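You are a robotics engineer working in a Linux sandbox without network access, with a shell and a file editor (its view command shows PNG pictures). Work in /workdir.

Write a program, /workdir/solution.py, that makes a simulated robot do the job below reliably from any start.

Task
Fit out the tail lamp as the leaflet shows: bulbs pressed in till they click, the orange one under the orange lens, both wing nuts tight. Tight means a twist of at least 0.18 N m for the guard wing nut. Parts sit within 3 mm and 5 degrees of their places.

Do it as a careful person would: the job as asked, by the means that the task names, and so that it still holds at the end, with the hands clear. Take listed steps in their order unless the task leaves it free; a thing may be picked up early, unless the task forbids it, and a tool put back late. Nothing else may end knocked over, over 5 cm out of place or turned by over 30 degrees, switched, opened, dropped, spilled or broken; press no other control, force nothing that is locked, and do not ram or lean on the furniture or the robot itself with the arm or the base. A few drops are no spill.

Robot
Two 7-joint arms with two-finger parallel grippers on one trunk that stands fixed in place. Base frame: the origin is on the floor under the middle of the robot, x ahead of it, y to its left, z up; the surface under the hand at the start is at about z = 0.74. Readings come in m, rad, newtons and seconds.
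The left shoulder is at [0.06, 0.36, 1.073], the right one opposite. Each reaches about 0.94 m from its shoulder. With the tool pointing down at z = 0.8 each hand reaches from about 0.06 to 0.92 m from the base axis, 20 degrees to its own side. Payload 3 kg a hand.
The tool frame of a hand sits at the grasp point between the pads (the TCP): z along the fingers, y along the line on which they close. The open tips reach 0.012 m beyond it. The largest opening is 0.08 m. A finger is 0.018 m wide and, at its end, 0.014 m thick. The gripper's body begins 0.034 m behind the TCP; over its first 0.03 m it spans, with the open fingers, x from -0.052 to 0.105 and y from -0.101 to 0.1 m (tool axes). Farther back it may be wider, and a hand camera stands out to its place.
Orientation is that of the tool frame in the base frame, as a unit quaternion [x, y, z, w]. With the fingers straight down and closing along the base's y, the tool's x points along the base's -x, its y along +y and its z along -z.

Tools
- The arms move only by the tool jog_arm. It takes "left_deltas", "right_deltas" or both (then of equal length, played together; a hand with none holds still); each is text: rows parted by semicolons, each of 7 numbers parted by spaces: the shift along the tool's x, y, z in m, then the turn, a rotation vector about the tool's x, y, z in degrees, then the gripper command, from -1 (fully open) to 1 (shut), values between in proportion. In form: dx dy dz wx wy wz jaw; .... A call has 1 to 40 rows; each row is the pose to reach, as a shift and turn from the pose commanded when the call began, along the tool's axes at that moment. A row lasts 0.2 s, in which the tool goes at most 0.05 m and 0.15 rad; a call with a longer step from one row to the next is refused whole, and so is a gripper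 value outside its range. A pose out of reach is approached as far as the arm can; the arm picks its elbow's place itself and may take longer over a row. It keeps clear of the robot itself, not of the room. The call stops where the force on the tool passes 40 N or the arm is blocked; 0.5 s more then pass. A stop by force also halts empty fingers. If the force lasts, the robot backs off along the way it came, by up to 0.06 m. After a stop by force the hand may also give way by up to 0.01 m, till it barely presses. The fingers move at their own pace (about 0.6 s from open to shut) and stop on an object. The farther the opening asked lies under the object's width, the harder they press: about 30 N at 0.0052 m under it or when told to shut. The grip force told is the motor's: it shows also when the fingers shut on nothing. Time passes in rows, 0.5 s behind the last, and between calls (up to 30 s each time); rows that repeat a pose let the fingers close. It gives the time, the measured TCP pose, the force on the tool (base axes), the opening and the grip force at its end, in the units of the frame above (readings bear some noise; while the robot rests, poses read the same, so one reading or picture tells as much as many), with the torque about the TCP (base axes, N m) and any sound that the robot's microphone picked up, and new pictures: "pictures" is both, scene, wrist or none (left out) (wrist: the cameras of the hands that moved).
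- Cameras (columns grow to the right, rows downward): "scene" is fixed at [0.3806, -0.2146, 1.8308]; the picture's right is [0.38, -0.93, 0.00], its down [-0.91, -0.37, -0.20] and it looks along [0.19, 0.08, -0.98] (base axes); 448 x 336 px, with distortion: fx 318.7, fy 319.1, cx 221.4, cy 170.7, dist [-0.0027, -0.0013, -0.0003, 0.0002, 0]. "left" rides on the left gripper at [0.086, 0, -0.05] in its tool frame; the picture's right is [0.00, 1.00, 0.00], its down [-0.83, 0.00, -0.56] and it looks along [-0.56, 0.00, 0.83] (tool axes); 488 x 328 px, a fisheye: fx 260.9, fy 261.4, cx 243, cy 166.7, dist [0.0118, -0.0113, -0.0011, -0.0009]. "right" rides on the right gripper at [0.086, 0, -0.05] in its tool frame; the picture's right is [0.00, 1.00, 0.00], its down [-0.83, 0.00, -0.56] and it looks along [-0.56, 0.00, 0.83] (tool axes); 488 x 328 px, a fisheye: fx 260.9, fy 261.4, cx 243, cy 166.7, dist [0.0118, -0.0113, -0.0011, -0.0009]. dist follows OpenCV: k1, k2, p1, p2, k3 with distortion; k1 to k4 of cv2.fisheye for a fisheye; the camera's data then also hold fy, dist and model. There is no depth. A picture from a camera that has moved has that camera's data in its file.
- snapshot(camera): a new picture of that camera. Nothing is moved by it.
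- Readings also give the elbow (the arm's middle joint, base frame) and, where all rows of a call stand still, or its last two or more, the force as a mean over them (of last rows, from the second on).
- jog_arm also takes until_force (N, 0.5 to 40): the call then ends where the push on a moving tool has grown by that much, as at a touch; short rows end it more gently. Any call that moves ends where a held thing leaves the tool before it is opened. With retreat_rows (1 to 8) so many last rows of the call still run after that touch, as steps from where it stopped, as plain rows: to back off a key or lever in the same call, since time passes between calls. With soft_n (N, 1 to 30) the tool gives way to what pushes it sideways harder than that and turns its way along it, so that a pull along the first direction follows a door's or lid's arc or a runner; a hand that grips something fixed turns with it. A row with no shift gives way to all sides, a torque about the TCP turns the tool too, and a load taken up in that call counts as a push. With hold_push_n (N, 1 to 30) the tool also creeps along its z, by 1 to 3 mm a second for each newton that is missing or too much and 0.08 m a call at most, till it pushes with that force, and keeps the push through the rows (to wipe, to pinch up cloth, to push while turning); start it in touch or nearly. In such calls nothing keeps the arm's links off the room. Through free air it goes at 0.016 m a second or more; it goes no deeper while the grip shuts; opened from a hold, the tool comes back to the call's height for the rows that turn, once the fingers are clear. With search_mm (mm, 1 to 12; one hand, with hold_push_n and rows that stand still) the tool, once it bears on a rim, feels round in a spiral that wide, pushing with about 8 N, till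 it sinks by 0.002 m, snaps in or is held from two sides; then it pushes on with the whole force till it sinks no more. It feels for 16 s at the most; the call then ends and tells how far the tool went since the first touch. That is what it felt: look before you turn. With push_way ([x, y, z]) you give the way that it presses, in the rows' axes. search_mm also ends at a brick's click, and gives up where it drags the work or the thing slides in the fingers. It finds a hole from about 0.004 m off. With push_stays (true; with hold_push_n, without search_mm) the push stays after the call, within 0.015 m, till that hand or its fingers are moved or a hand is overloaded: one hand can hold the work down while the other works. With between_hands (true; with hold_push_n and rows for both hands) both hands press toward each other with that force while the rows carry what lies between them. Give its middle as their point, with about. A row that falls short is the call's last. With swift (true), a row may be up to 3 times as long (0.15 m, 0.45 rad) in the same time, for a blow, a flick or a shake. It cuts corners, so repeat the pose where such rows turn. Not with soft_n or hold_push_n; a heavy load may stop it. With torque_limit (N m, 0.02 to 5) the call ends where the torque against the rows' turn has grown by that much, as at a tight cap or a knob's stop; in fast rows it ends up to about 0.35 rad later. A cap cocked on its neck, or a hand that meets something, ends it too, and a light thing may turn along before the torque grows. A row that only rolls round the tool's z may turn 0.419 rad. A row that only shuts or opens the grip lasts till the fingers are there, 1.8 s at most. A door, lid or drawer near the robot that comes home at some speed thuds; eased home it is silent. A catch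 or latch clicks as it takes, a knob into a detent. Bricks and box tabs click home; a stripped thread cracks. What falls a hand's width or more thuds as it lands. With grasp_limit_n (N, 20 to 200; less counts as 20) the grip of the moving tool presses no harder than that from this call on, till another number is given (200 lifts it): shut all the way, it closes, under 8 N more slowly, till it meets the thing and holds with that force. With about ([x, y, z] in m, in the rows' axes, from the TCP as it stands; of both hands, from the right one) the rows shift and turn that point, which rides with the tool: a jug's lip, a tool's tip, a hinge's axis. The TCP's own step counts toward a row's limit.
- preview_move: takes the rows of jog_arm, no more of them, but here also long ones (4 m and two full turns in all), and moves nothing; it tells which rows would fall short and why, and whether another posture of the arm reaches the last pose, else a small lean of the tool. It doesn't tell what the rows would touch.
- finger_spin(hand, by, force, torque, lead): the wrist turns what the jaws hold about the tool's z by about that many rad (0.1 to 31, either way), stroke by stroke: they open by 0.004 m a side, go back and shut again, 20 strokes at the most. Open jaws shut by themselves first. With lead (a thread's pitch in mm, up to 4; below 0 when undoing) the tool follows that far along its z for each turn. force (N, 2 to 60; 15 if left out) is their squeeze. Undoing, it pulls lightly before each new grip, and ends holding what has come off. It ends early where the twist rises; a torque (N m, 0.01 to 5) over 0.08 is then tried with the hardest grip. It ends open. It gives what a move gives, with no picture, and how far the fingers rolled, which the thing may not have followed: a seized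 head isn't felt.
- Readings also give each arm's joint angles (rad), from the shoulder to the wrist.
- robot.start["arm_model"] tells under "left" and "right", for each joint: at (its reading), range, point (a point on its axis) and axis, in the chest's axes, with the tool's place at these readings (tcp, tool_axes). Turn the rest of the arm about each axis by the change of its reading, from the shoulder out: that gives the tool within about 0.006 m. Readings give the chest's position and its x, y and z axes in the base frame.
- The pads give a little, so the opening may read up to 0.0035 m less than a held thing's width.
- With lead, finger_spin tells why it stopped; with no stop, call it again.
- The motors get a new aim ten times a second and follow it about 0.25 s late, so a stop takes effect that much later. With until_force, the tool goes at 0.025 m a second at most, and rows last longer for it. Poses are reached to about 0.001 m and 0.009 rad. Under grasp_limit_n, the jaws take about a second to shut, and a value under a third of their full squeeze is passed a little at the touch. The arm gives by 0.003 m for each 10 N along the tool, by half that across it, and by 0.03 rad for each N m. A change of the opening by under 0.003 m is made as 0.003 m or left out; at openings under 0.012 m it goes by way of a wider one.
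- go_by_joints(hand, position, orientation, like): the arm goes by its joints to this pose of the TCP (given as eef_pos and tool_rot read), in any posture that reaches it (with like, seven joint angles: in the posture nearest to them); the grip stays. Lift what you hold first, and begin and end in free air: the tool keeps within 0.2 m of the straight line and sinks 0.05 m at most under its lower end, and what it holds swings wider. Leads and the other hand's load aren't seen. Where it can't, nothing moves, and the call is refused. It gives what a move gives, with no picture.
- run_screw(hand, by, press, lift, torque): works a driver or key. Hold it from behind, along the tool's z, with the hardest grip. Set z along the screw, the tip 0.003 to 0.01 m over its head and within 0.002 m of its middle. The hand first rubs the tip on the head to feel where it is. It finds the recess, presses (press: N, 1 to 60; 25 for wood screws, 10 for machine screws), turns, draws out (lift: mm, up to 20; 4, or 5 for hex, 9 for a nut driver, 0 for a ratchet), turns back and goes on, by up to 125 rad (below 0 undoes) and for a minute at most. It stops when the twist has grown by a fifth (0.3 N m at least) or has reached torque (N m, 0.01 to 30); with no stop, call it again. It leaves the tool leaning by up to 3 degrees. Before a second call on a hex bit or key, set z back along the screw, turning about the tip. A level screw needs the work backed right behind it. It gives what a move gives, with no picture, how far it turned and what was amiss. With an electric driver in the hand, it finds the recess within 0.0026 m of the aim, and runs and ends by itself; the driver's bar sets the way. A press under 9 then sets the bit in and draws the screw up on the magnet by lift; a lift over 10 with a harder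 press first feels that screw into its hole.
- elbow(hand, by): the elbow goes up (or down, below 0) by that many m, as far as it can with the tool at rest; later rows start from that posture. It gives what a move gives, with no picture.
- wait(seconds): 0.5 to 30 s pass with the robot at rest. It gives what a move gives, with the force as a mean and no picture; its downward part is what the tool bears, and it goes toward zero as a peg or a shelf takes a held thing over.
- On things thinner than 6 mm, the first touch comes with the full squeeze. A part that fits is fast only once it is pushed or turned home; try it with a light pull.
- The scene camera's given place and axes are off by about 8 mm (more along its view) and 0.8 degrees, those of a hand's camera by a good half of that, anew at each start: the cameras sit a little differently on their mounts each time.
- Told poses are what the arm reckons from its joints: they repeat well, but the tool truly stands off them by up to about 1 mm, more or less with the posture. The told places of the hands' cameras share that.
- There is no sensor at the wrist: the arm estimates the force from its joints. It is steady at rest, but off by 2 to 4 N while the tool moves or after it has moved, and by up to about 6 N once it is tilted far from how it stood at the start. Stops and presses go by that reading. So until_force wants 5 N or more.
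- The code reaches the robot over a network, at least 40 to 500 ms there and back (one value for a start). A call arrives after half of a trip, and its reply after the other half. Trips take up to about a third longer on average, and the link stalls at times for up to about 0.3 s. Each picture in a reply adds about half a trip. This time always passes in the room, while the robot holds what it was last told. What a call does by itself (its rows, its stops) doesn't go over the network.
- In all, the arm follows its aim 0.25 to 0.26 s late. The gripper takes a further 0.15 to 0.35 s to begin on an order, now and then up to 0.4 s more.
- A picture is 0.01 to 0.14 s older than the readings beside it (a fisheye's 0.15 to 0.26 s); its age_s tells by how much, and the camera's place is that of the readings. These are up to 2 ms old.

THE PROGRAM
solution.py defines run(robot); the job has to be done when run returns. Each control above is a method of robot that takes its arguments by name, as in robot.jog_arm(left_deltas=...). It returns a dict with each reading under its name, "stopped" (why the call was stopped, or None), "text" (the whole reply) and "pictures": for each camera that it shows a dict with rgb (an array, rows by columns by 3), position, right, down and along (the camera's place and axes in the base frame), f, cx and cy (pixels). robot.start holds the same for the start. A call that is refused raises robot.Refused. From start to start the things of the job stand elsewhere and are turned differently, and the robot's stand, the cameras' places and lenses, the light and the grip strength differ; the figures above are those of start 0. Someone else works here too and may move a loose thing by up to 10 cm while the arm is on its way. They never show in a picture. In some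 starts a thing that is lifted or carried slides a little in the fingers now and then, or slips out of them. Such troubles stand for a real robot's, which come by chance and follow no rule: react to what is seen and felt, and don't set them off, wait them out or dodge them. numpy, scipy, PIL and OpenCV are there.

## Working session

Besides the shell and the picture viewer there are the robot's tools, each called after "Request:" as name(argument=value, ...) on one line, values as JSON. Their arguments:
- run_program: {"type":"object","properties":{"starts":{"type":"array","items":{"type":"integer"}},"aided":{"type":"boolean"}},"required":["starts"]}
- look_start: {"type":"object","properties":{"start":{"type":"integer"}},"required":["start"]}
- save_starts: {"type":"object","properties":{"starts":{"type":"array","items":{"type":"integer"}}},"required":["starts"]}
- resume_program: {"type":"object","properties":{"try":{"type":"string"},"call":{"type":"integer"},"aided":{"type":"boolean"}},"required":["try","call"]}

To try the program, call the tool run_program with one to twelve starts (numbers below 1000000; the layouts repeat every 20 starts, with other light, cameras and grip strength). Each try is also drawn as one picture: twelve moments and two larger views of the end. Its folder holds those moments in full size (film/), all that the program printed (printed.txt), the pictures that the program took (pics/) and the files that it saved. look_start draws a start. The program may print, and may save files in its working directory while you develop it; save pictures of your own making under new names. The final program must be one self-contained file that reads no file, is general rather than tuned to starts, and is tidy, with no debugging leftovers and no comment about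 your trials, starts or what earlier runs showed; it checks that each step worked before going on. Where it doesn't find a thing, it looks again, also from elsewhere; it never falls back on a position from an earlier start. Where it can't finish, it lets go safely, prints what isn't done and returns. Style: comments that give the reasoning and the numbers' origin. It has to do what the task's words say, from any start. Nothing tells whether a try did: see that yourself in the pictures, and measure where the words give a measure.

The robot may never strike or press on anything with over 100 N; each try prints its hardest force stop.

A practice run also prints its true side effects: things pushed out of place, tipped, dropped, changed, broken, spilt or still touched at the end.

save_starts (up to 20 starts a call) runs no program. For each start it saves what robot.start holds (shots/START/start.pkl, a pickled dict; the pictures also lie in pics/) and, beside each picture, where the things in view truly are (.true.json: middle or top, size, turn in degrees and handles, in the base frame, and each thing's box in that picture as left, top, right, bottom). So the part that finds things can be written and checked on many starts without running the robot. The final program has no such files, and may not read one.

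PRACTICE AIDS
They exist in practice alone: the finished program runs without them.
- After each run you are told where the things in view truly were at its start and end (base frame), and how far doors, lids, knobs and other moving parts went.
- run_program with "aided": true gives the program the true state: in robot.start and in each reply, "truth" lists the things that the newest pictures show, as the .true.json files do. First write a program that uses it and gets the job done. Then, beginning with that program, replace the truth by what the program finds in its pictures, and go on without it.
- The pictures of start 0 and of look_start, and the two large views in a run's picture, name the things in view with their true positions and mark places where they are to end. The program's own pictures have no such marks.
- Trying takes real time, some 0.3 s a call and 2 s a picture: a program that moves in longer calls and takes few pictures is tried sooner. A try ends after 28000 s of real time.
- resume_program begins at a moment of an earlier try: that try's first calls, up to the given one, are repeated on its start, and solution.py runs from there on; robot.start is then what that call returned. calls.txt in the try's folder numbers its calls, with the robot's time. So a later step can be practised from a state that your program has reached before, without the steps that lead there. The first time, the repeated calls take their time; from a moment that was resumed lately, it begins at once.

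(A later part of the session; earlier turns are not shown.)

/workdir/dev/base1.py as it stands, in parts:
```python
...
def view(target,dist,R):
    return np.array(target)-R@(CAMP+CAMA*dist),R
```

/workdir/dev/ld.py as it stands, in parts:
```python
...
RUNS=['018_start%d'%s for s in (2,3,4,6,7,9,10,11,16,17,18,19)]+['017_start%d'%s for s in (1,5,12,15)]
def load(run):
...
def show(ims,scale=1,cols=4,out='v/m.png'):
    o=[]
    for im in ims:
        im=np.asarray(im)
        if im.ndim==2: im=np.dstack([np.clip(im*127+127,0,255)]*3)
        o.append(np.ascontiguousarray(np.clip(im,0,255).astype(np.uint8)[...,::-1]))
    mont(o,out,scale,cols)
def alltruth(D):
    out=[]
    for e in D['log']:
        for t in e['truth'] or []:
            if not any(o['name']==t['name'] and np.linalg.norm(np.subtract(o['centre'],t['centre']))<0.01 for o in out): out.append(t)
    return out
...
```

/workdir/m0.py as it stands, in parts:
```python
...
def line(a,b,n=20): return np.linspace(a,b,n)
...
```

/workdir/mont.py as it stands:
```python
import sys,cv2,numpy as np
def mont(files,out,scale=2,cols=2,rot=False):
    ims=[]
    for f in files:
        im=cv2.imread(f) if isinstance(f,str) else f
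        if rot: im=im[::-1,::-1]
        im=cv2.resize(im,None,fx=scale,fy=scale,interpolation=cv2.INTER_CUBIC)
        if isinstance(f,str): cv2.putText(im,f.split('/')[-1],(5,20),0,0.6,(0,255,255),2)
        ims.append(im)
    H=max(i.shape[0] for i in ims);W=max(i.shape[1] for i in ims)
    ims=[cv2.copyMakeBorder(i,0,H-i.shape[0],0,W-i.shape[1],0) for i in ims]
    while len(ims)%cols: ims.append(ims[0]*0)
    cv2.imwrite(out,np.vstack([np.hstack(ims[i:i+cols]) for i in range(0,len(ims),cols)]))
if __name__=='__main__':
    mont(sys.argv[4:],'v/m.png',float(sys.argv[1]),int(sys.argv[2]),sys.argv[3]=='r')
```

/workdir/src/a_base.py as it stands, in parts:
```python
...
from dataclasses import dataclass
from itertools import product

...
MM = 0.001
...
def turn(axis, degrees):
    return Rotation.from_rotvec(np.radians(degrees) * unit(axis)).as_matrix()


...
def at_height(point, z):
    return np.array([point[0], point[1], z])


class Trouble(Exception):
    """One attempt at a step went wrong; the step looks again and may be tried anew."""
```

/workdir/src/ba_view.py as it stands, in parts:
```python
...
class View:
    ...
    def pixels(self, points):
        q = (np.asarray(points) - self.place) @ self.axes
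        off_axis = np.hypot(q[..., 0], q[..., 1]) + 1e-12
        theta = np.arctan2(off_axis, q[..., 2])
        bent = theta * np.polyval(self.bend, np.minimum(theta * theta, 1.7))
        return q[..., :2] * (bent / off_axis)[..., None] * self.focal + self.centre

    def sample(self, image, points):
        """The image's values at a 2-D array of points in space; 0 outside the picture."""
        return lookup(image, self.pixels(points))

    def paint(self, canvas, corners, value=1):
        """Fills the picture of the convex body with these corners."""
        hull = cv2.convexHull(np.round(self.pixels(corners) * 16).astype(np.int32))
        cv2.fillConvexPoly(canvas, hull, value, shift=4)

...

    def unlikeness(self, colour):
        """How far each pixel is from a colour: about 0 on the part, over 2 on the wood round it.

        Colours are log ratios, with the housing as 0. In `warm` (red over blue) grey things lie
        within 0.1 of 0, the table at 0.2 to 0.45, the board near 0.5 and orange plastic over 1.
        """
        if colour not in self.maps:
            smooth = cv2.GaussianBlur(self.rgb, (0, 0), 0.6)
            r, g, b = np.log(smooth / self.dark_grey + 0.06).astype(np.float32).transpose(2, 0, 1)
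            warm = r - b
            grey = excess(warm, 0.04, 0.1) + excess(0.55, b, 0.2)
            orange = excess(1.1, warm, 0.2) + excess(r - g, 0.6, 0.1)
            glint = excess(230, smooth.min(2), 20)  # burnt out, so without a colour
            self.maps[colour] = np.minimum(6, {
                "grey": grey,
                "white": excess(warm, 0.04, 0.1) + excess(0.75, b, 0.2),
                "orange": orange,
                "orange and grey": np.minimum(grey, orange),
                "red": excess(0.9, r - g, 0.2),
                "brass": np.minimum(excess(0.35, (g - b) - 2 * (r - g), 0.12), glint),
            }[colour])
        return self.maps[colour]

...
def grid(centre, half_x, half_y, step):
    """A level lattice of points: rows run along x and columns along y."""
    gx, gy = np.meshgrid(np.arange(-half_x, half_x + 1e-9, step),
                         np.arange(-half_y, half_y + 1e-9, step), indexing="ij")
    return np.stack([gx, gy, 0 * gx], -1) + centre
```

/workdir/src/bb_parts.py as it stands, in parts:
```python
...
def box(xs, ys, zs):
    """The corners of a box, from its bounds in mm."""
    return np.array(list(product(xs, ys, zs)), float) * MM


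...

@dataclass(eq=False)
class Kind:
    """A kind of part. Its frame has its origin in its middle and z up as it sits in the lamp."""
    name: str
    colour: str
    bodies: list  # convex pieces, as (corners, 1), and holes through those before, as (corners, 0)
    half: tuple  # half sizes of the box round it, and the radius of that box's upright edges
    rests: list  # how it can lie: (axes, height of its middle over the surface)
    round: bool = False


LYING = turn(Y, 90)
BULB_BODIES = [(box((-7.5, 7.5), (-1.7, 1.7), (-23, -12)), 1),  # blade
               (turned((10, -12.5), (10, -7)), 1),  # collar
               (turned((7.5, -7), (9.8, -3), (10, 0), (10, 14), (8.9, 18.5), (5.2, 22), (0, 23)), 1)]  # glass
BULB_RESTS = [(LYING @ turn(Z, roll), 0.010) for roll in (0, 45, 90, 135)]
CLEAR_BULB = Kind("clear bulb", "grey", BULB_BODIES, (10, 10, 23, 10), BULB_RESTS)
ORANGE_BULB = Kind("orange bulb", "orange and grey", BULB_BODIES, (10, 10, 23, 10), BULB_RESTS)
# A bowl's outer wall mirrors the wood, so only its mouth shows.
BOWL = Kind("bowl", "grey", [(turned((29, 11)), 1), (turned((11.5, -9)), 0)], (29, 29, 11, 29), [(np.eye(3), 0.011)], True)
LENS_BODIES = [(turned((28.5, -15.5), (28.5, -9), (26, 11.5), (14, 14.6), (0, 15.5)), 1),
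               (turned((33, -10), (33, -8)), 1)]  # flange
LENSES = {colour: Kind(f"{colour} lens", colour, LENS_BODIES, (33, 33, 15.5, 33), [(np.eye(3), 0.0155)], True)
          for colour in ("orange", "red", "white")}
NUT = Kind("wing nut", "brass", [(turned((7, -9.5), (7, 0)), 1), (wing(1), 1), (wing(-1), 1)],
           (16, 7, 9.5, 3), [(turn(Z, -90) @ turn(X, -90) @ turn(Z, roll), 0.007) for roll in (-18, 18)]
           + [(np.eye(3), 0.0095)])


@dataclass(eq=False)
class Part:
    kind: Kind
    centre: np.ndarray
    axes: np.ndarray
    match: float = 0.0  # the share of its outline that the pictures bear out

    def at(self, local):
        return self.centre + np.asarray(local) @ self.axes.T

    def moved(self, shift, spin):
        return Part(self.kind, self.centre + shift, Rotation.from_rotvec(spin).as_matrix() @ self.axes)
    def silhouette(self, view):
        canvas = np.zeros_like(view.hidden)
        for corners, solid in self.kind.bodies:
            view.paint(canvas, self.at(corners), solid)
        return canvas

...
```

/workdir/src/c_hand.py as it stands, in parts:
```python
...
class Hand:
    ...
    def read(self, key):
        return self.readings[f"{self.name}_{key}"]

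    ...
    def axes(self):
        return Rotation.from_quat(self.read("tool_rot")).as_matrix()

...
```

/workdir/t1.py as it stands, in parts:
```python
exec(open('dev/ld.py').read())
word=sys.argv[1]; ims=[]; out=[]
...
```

View /workdir/v/m.png

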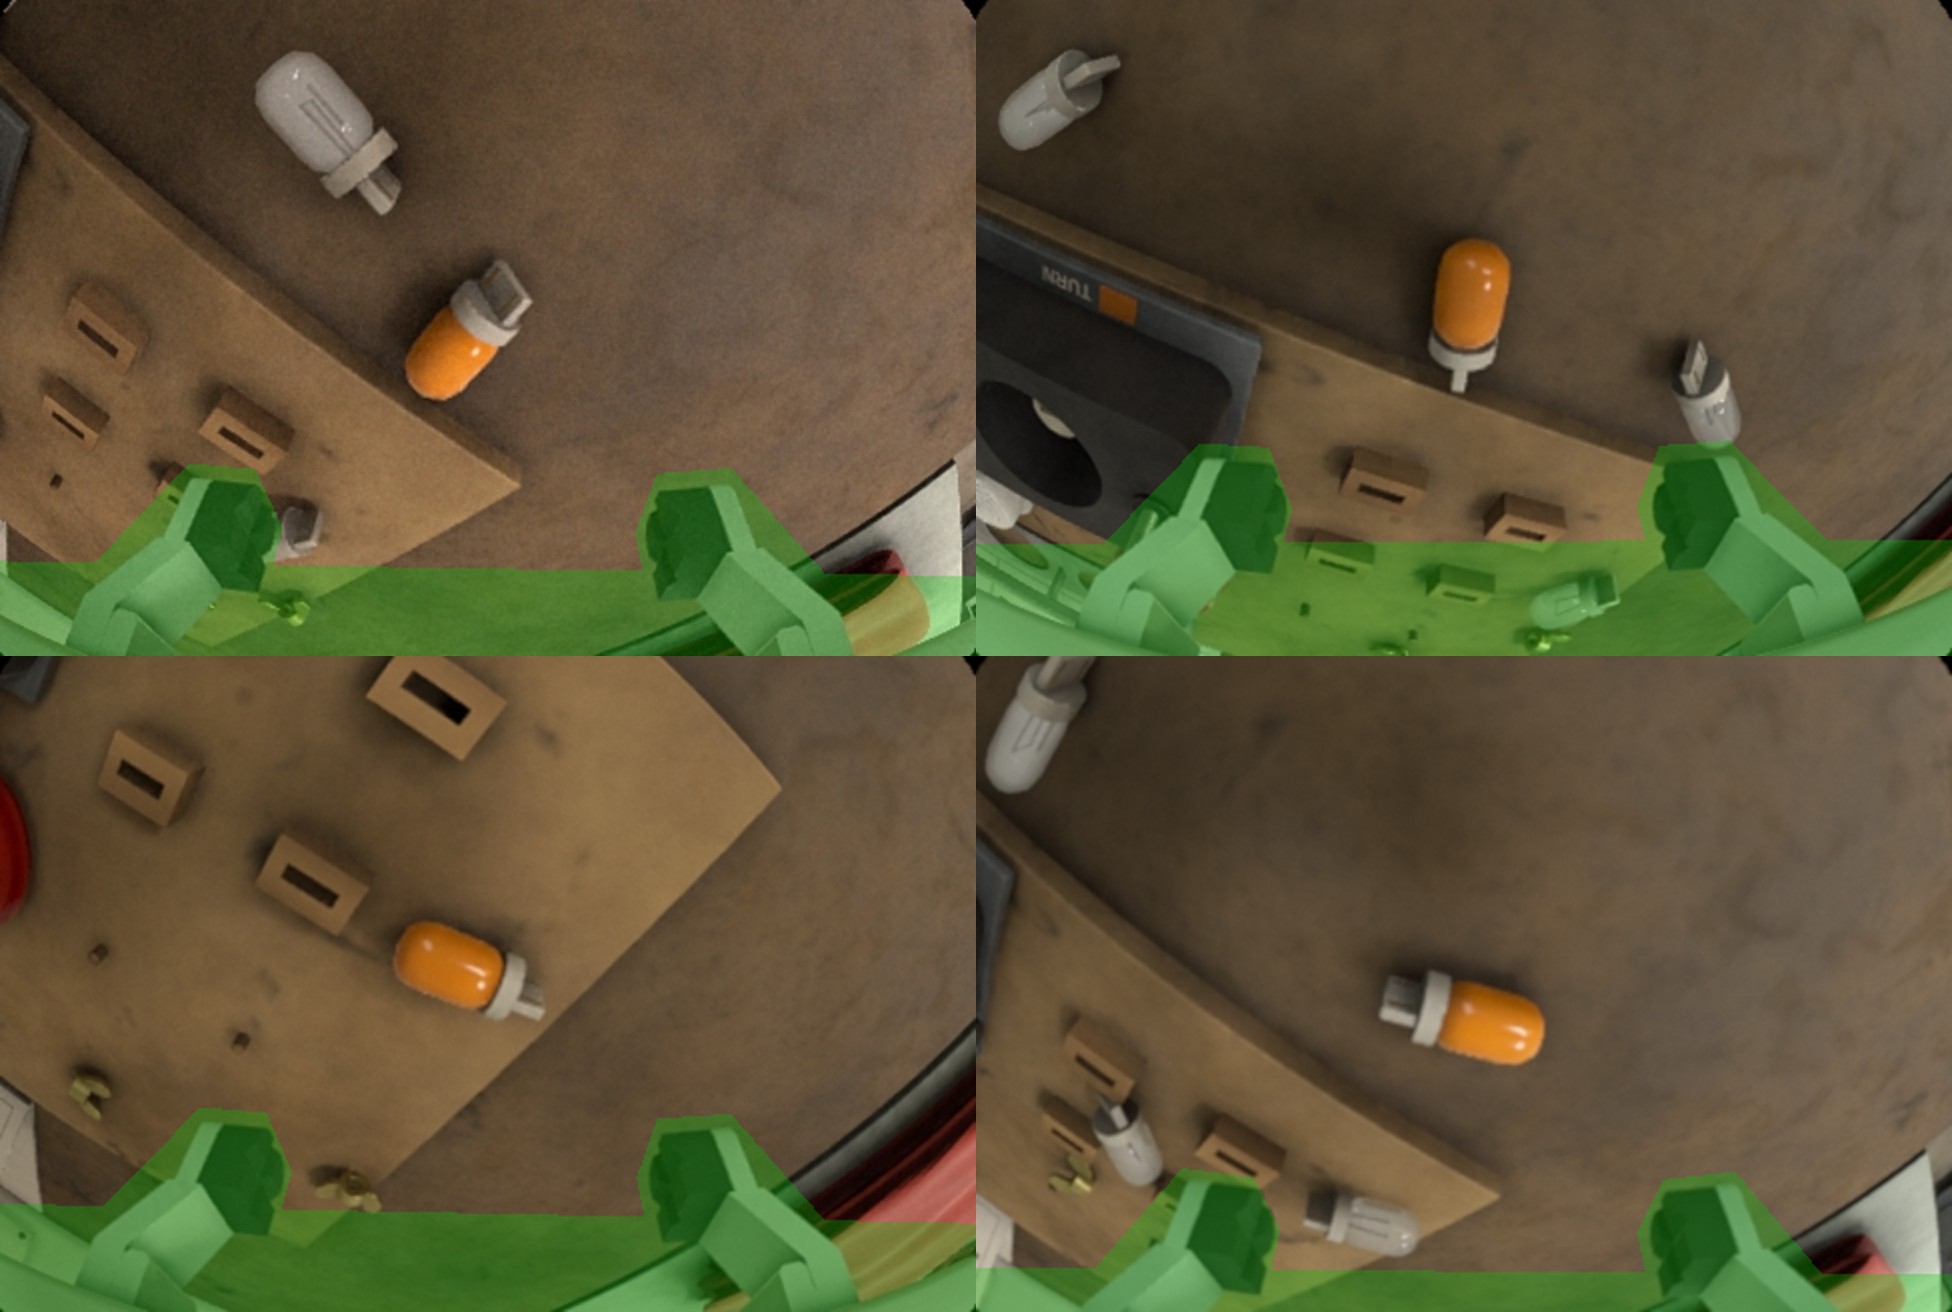

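```bash
cd /workdir && cat > t2.py <<'E'
exec(open('dev/ld.py').read())
def ortho(D,hand,idx,c,hx,hy,z,step):
    m,H,yaw=D['info'][hand]; v=[e for e in D['log'] if e['hand']==hand][idx]['view']
    G=grid(np.array([c[0],c[1],0]),hx,hy,step)[::-1,::-1]; P=G@turn(Z,yaw).T+at_height(H,z)
    im=np.clip(v.sample(v.rgb,P)*1.5,0,255).astype(np.uint8).copy()
    for x in np.arange(-0.3,0.5,0.02):
        r=int(round((c[0]+hx-x)/step)); cv2.line(im,(0,r),(9999,r),(0,255,255),1) if abs(x*50-round(x*50))<1e-6 else 0; cv2.putText(im,'%d'%round(x*1000),(0,r),0,0.4,(255,255,255))
    for y in np.arange(-0.6,0.6,0.02):
        q=int(round((c[1]+hy-y)/step)); cv2.line(im,(q,0),(q,9999),(0,255,255),1); cv2.putText(im,'%d'%round(y*1000),(q,12),0,0.35,(255,255,255))
    return im
ims=[]
for r in RUNS[1:3]:
    D=load(r)
    ims+=[ortho(D,'left',5,(0.03,0.29),0.11,0.13,0.764,0.0004),ortho(D,'left',5,(0.03,0.29),0.11,0.13,0.752,0.0004),ortho(D,'left',6,(0.18,0.29),0.11,0.13,0.752,0.0004)]
show(ims,1,3)
E
python t2.py
```

```text
(no output)
```

View /workdir/v/m.png

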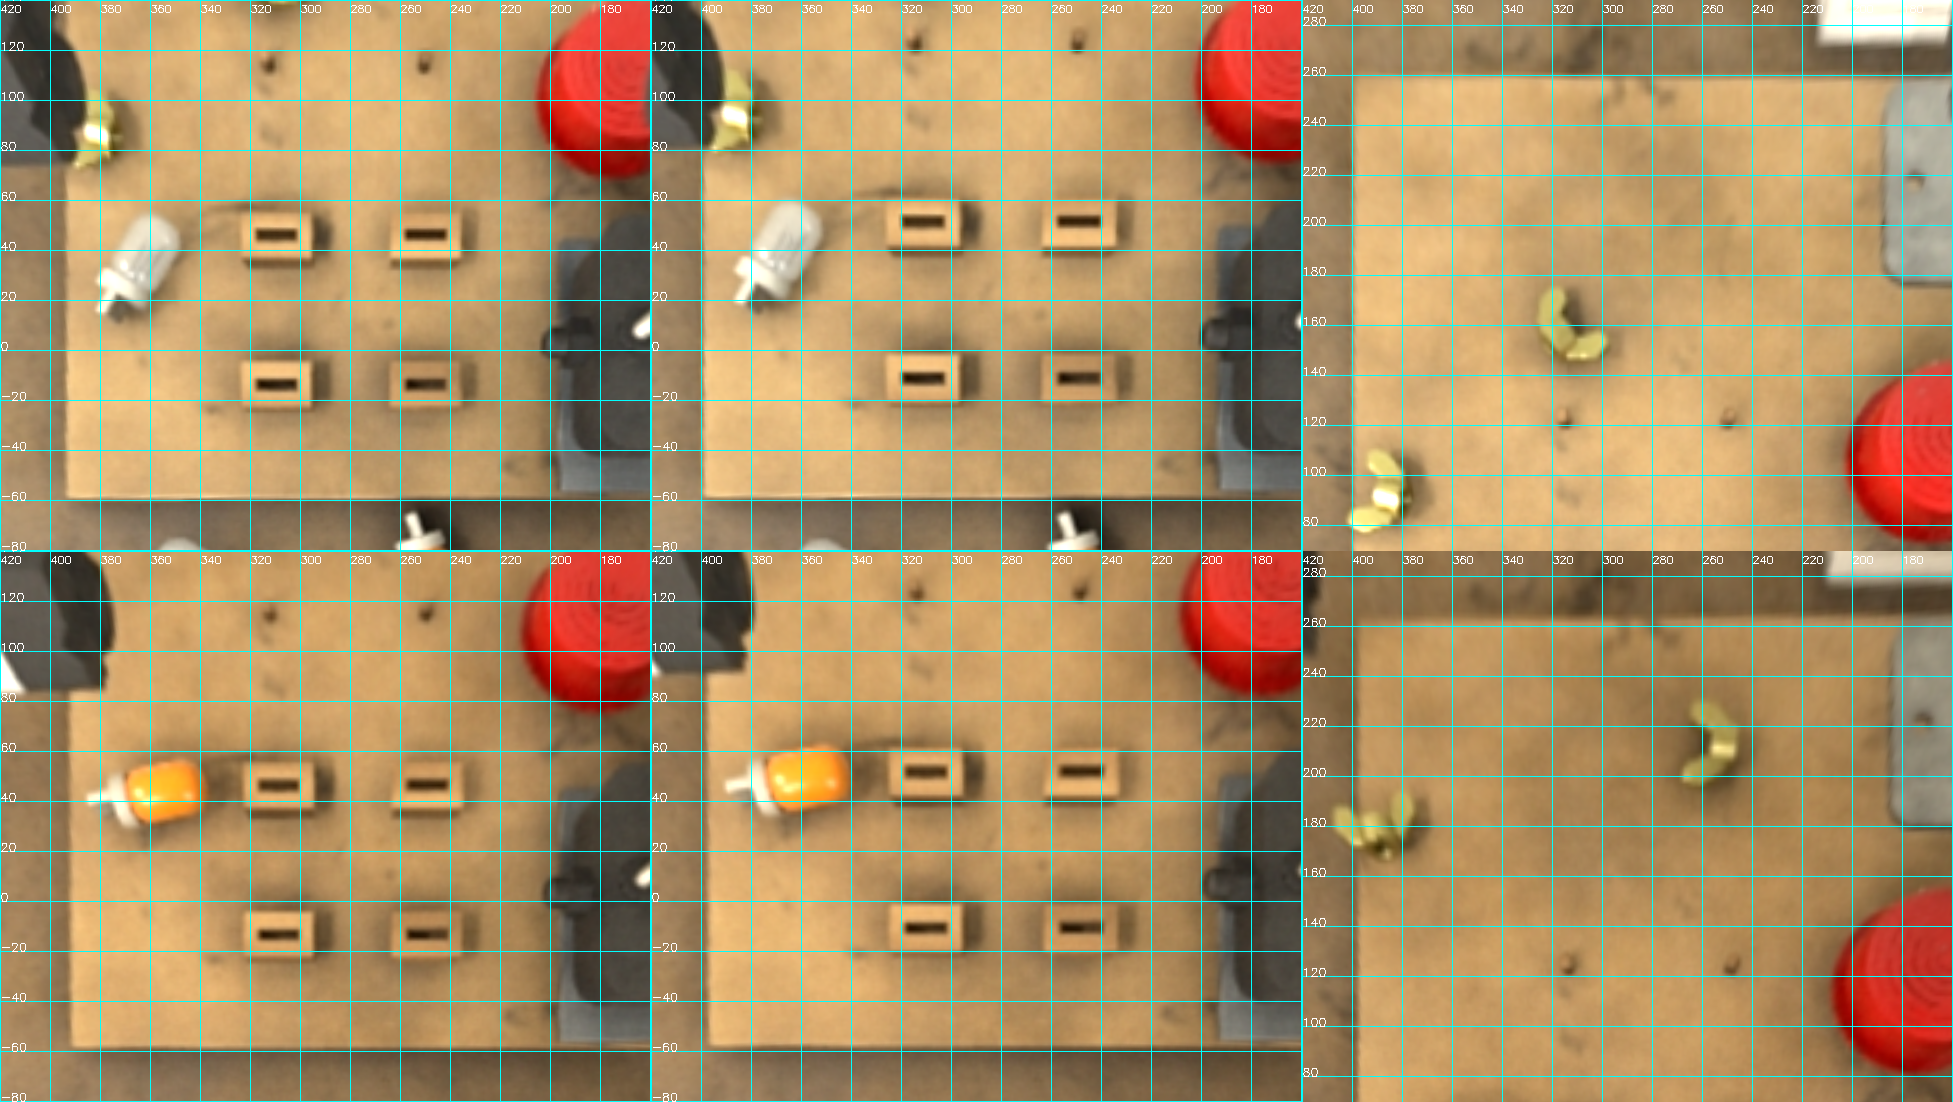

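```bash
cd /workdir && python - <<'E'
s=open('src/a_base.py').read()
i=s.index("class Trouble")
s=s[:i]+'''@dataclass(eq=False)
class Block:
    """A box whose edges along its own z are rounded; fully rounded, it is a cylinder."""
    centre: np.ndarray
    axes: np.ndarray
    half: np.ndarray
    rounding: float = 0.0

    def placed(self, origin, axes):
        return Block(origin + axes @ self.centre, axes @ self.axes, self.half, self.rounding)

    def grown(self, margin):
        return Block(self.centre, self.axes, self.half + margin, self.rounding)

    def distance(self, points):
        """From the points to the block; below 0 inside it."""
        q = np.abs((points - self.centre) @ self.axes) - self.half
        x, y = q[..., 0] + self.rounding, q[..., 1] + self.rounding
        side = np.hypot(np.maximum(x, 0), np.maximum(y, 0)) + np.minimum(np.maximum(x, y), 0) - self.rounding
        end = q[..., 2]
        return np.hypot(np.maximum(side, 0), np.maximum(end, 0)) + np.minimum(np.maximum(side, end), 0)

    def crossed(self, origin, rays):
        """Which of the rays (3 by n) from the origin meet the box."""
        start = (origin - self.centre) @ self.axes
        rate = 1 / (self.axes.T.astype(np.float32) @ rays + 1e-12)
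        middle = rate * -start[:, None].astype(np.float32)
        spread = np.abs(rate) * self.half[:, None].astype(np.float32)
        return np.maximum((middle - spread).max(0), 0) < (middle + spread).min(0)

    def skin(self, step):
        """Points all over the surface, about a step apart."""
        lines = [np.linspace(-h, h, int(np.ceil(2 * h / step)) + 1) for h in self.half]
        local = np.stack(np.meshgrid(*lines), -1).reshape(-1, 3)
        local = local[np.isclose(np.abs(local), self.half).any(1)]
        core = np.clip(local[:, :2], self.rounding - self.half[:2], self.half[:2] - self.rounding)
        out = local[:, :2] - core
        local[:, :2] = core + out * np.minimum(1, self.rounding / (np.hypot(*out.T) + 1e-12))[:, None]
        return self.centre + local @ self.axes.T


def block(xs, ys, zs, rounding=0):
    """A block from its bounds in mm."""
    bounds = np.array([xs, ys, zs]) * MM
    return Block(bounds.mean(1), np.eye(3), np.ptp(bounds, axis=1) / 2, rounding * MM)


'''+s[i:]
open('src/a_base.py','w').write(s)
s=open('src/ba_view.py').read()
i=s.index("    def paint"); j=s.index("    def unlikeness")
s=s[:i]+'''    @cached_property
    def rays(self):
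        """The line of sight of every pixel in the camera's axes, 3 by n."""
        rows, columns = np.indices(self.hidden.shape).reshape(2, -1)
        m = (np.column_stack([columns, rows]) - self.centre) / self.focal
        theta = bent = np.hypot(*m.T) + 1e-12
        for _ in range(3):
            theta = bent / np.polyval(self.bend, theta * theta)
        return np.vstack([m.T * np.sin(theta) / bent, np.cos(theta)]).astype(np.float32)

    def hide(self, blocks):
        for b in blocks:
            in_view = b.placed(-self.place @ self.axes, self.axes.T)
            self.hidden |= in_view.crossed(np.zeros(3), self.rays).reshape(self.hidden.shape)

'''+s[j:]
open('src/ba_view.py','w').write(s)
s=open('src/bb_parts.py').read()
s=s.replace("""            view.paint(canvas, self.at(corners), solid)
""","""            hull = cv2.convexHull(np.round(view.pixels(self.at(corners)) * 16).astype(np.int32))
            cv2.fillConvexPoly(canvas, hull, solid, shift=4)
""")
open('src/bb_parts.py','w').write(s)
E
sed -i 's/^from itertools import product/from functools import cached_property\nfrom itertools import product/' src/a_base.py
cat > t2.py <<'E'
exec(open('dev/ld.py').read())
def ortho(D,hand,idx,c,hx,hy,z,step):
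    m,H,yaw=D['info'][hand]; v=[e for e in D['log'] if e['hand']==hand][idx]['view']
    G=grid(np.array([c[0],c[1],0]),hx,hy,step)[::-1,::-1]; P=G@turn(Z,yaw).T+at_height(H,z)
    im=np.clip(v.sample(v.rgb,P)*1.5,0,255).astype(np.uint8).copy()
    for x in np.arange(-0.3,0.5,0.02):
        r=int(round((c[0]+hx-x)/step)); cv2.line(im,(0,r),(9999,r),(0,255,255),1) if abs(x*50-round(x*50))<1e-6 else 0; cv2.putText(im,'%d'%round(x*1000),(0,r),0,0.4,(255,255,255))
    for y in np.arange(-0.6,0.6,0.02):
        q=int(round((c[1]+hy-y)/step)); cv2.line(im,(q,0),(q,9999),(0,255,255),1); cv2.putText(im,'%d'%round(y*1000),(q,12),0,0.35,(255,255,255))
    return im
D=load(RUNS[2])
show([ortho(D,'left',8,(0.18,0.0),0.11,0.22,0.754,0.0003),ortho(D,'right',5,(0.18,0.0),0.11,0.22,0.754,0.0003)],1,1)
print([t for t in alltruth(D) if 'guard'==t['name'][-5:] or 'lens' in t['name']],D['info'])
E
python t2.py; ls runs/01[012]_start0/pics/*.png
```

```text
[{'name': 'lamp guard', 'centre': [0.77, -0.08, 0.771], 'size': [0.376, 0.08, 0.038], 'yaw': -90.0, 'tilt': 0, 'foot_top_z': [0.752, 0.79]}, {'name': 'orange lens', 'centre': [0.646, -0.127, 0.767], 'size': [0.066, 0.066, 0.031], 'yaw': 90.0, 'tilt': 0, 'foot_top_z': [0.752, 0.783]}, {'name': 'red lens', 'centre': [0.664, 0.099, 0.767], 'size': [0.066, 0.066, 0.031], 'yaw': 71.0, 'tilt': 0, 'foot_top_z': [0.752, 0.783]}, {'name': 'red lens', 'centre': [0.665, -0.23, 0.767], 'size': [0.066, 0.066, 0.031], 'yaw': -90.0, 'tilt': 0, 'foot_top_z': [0.752, 0.783]}, {'name': 'white lens', 'centre': [0.665, -0.03, 0.767], 'size': [0.066, 0.066, 0.031], 'yaw': -90.0, 'tilt': 0, 'foot_top_z': [0.752, 0.783]}] {'left': (array([ 0.007,  0.001, -0.002, -0.01 , -0.009, -0.006]), array([ 0.553, -0.079,  0.774]), np.float64(-0.09237566412384145)), 'right':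 (array([ 0.003,  0.   , -0.006,  0.009, -0.001, -0.001]), array([ 0.553, -0.081,  0.774]), np.float64(-0.12814348110235285))}
runs/010_start0/pics/305_left.png
runs/010_start0/pics/306_left.png
runs/010_start0/pics/312_left.png
runs/010_start0/pics/314_left.png
runs/010_start0/pics/317_left.png
runs/010_start0/pics/320_left.png
runs/010_start0/pics/322_scene.png
runs/011_start0/pics/290_right.png
runs/011_start0/pics/291_left.png
runs/011_start0/pics/293_left.png
runs/011_start0/pics/295_left.png
runs/011_start0/pics/297_left.png
runs/011_start0/pics/299_left.png
runs/011_start0/pics/302_left.png
runs/011_start0/pics/304_left.png
runs/011_start0/pics/309_left.png
runs/011_start0/pics/316_left.png
runs/012_start0/pics/305_left.png
runs/012_start0/pics/312_left.png
runs/012_start0/pics/319_left.png
runs/012_start0/pics/329_left.png
runs/012_start0/pics/333_left.png
runs/012_start0/pics/343_left.png
runs/012_start0/pics/345_left.png
runs/012_start0/pics/353_left.png
runs/012_start0/pics/357_left.png
runs/012_start0/pics/366_left.png
runs/012_start0/pics/370_left.png
runs/012_start0/pics/379_left.png
runs/012_start0/pics/382_left.png
runs/012_start0/pics/392_left.png
runs/012_start0/pics/395_left.png
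```

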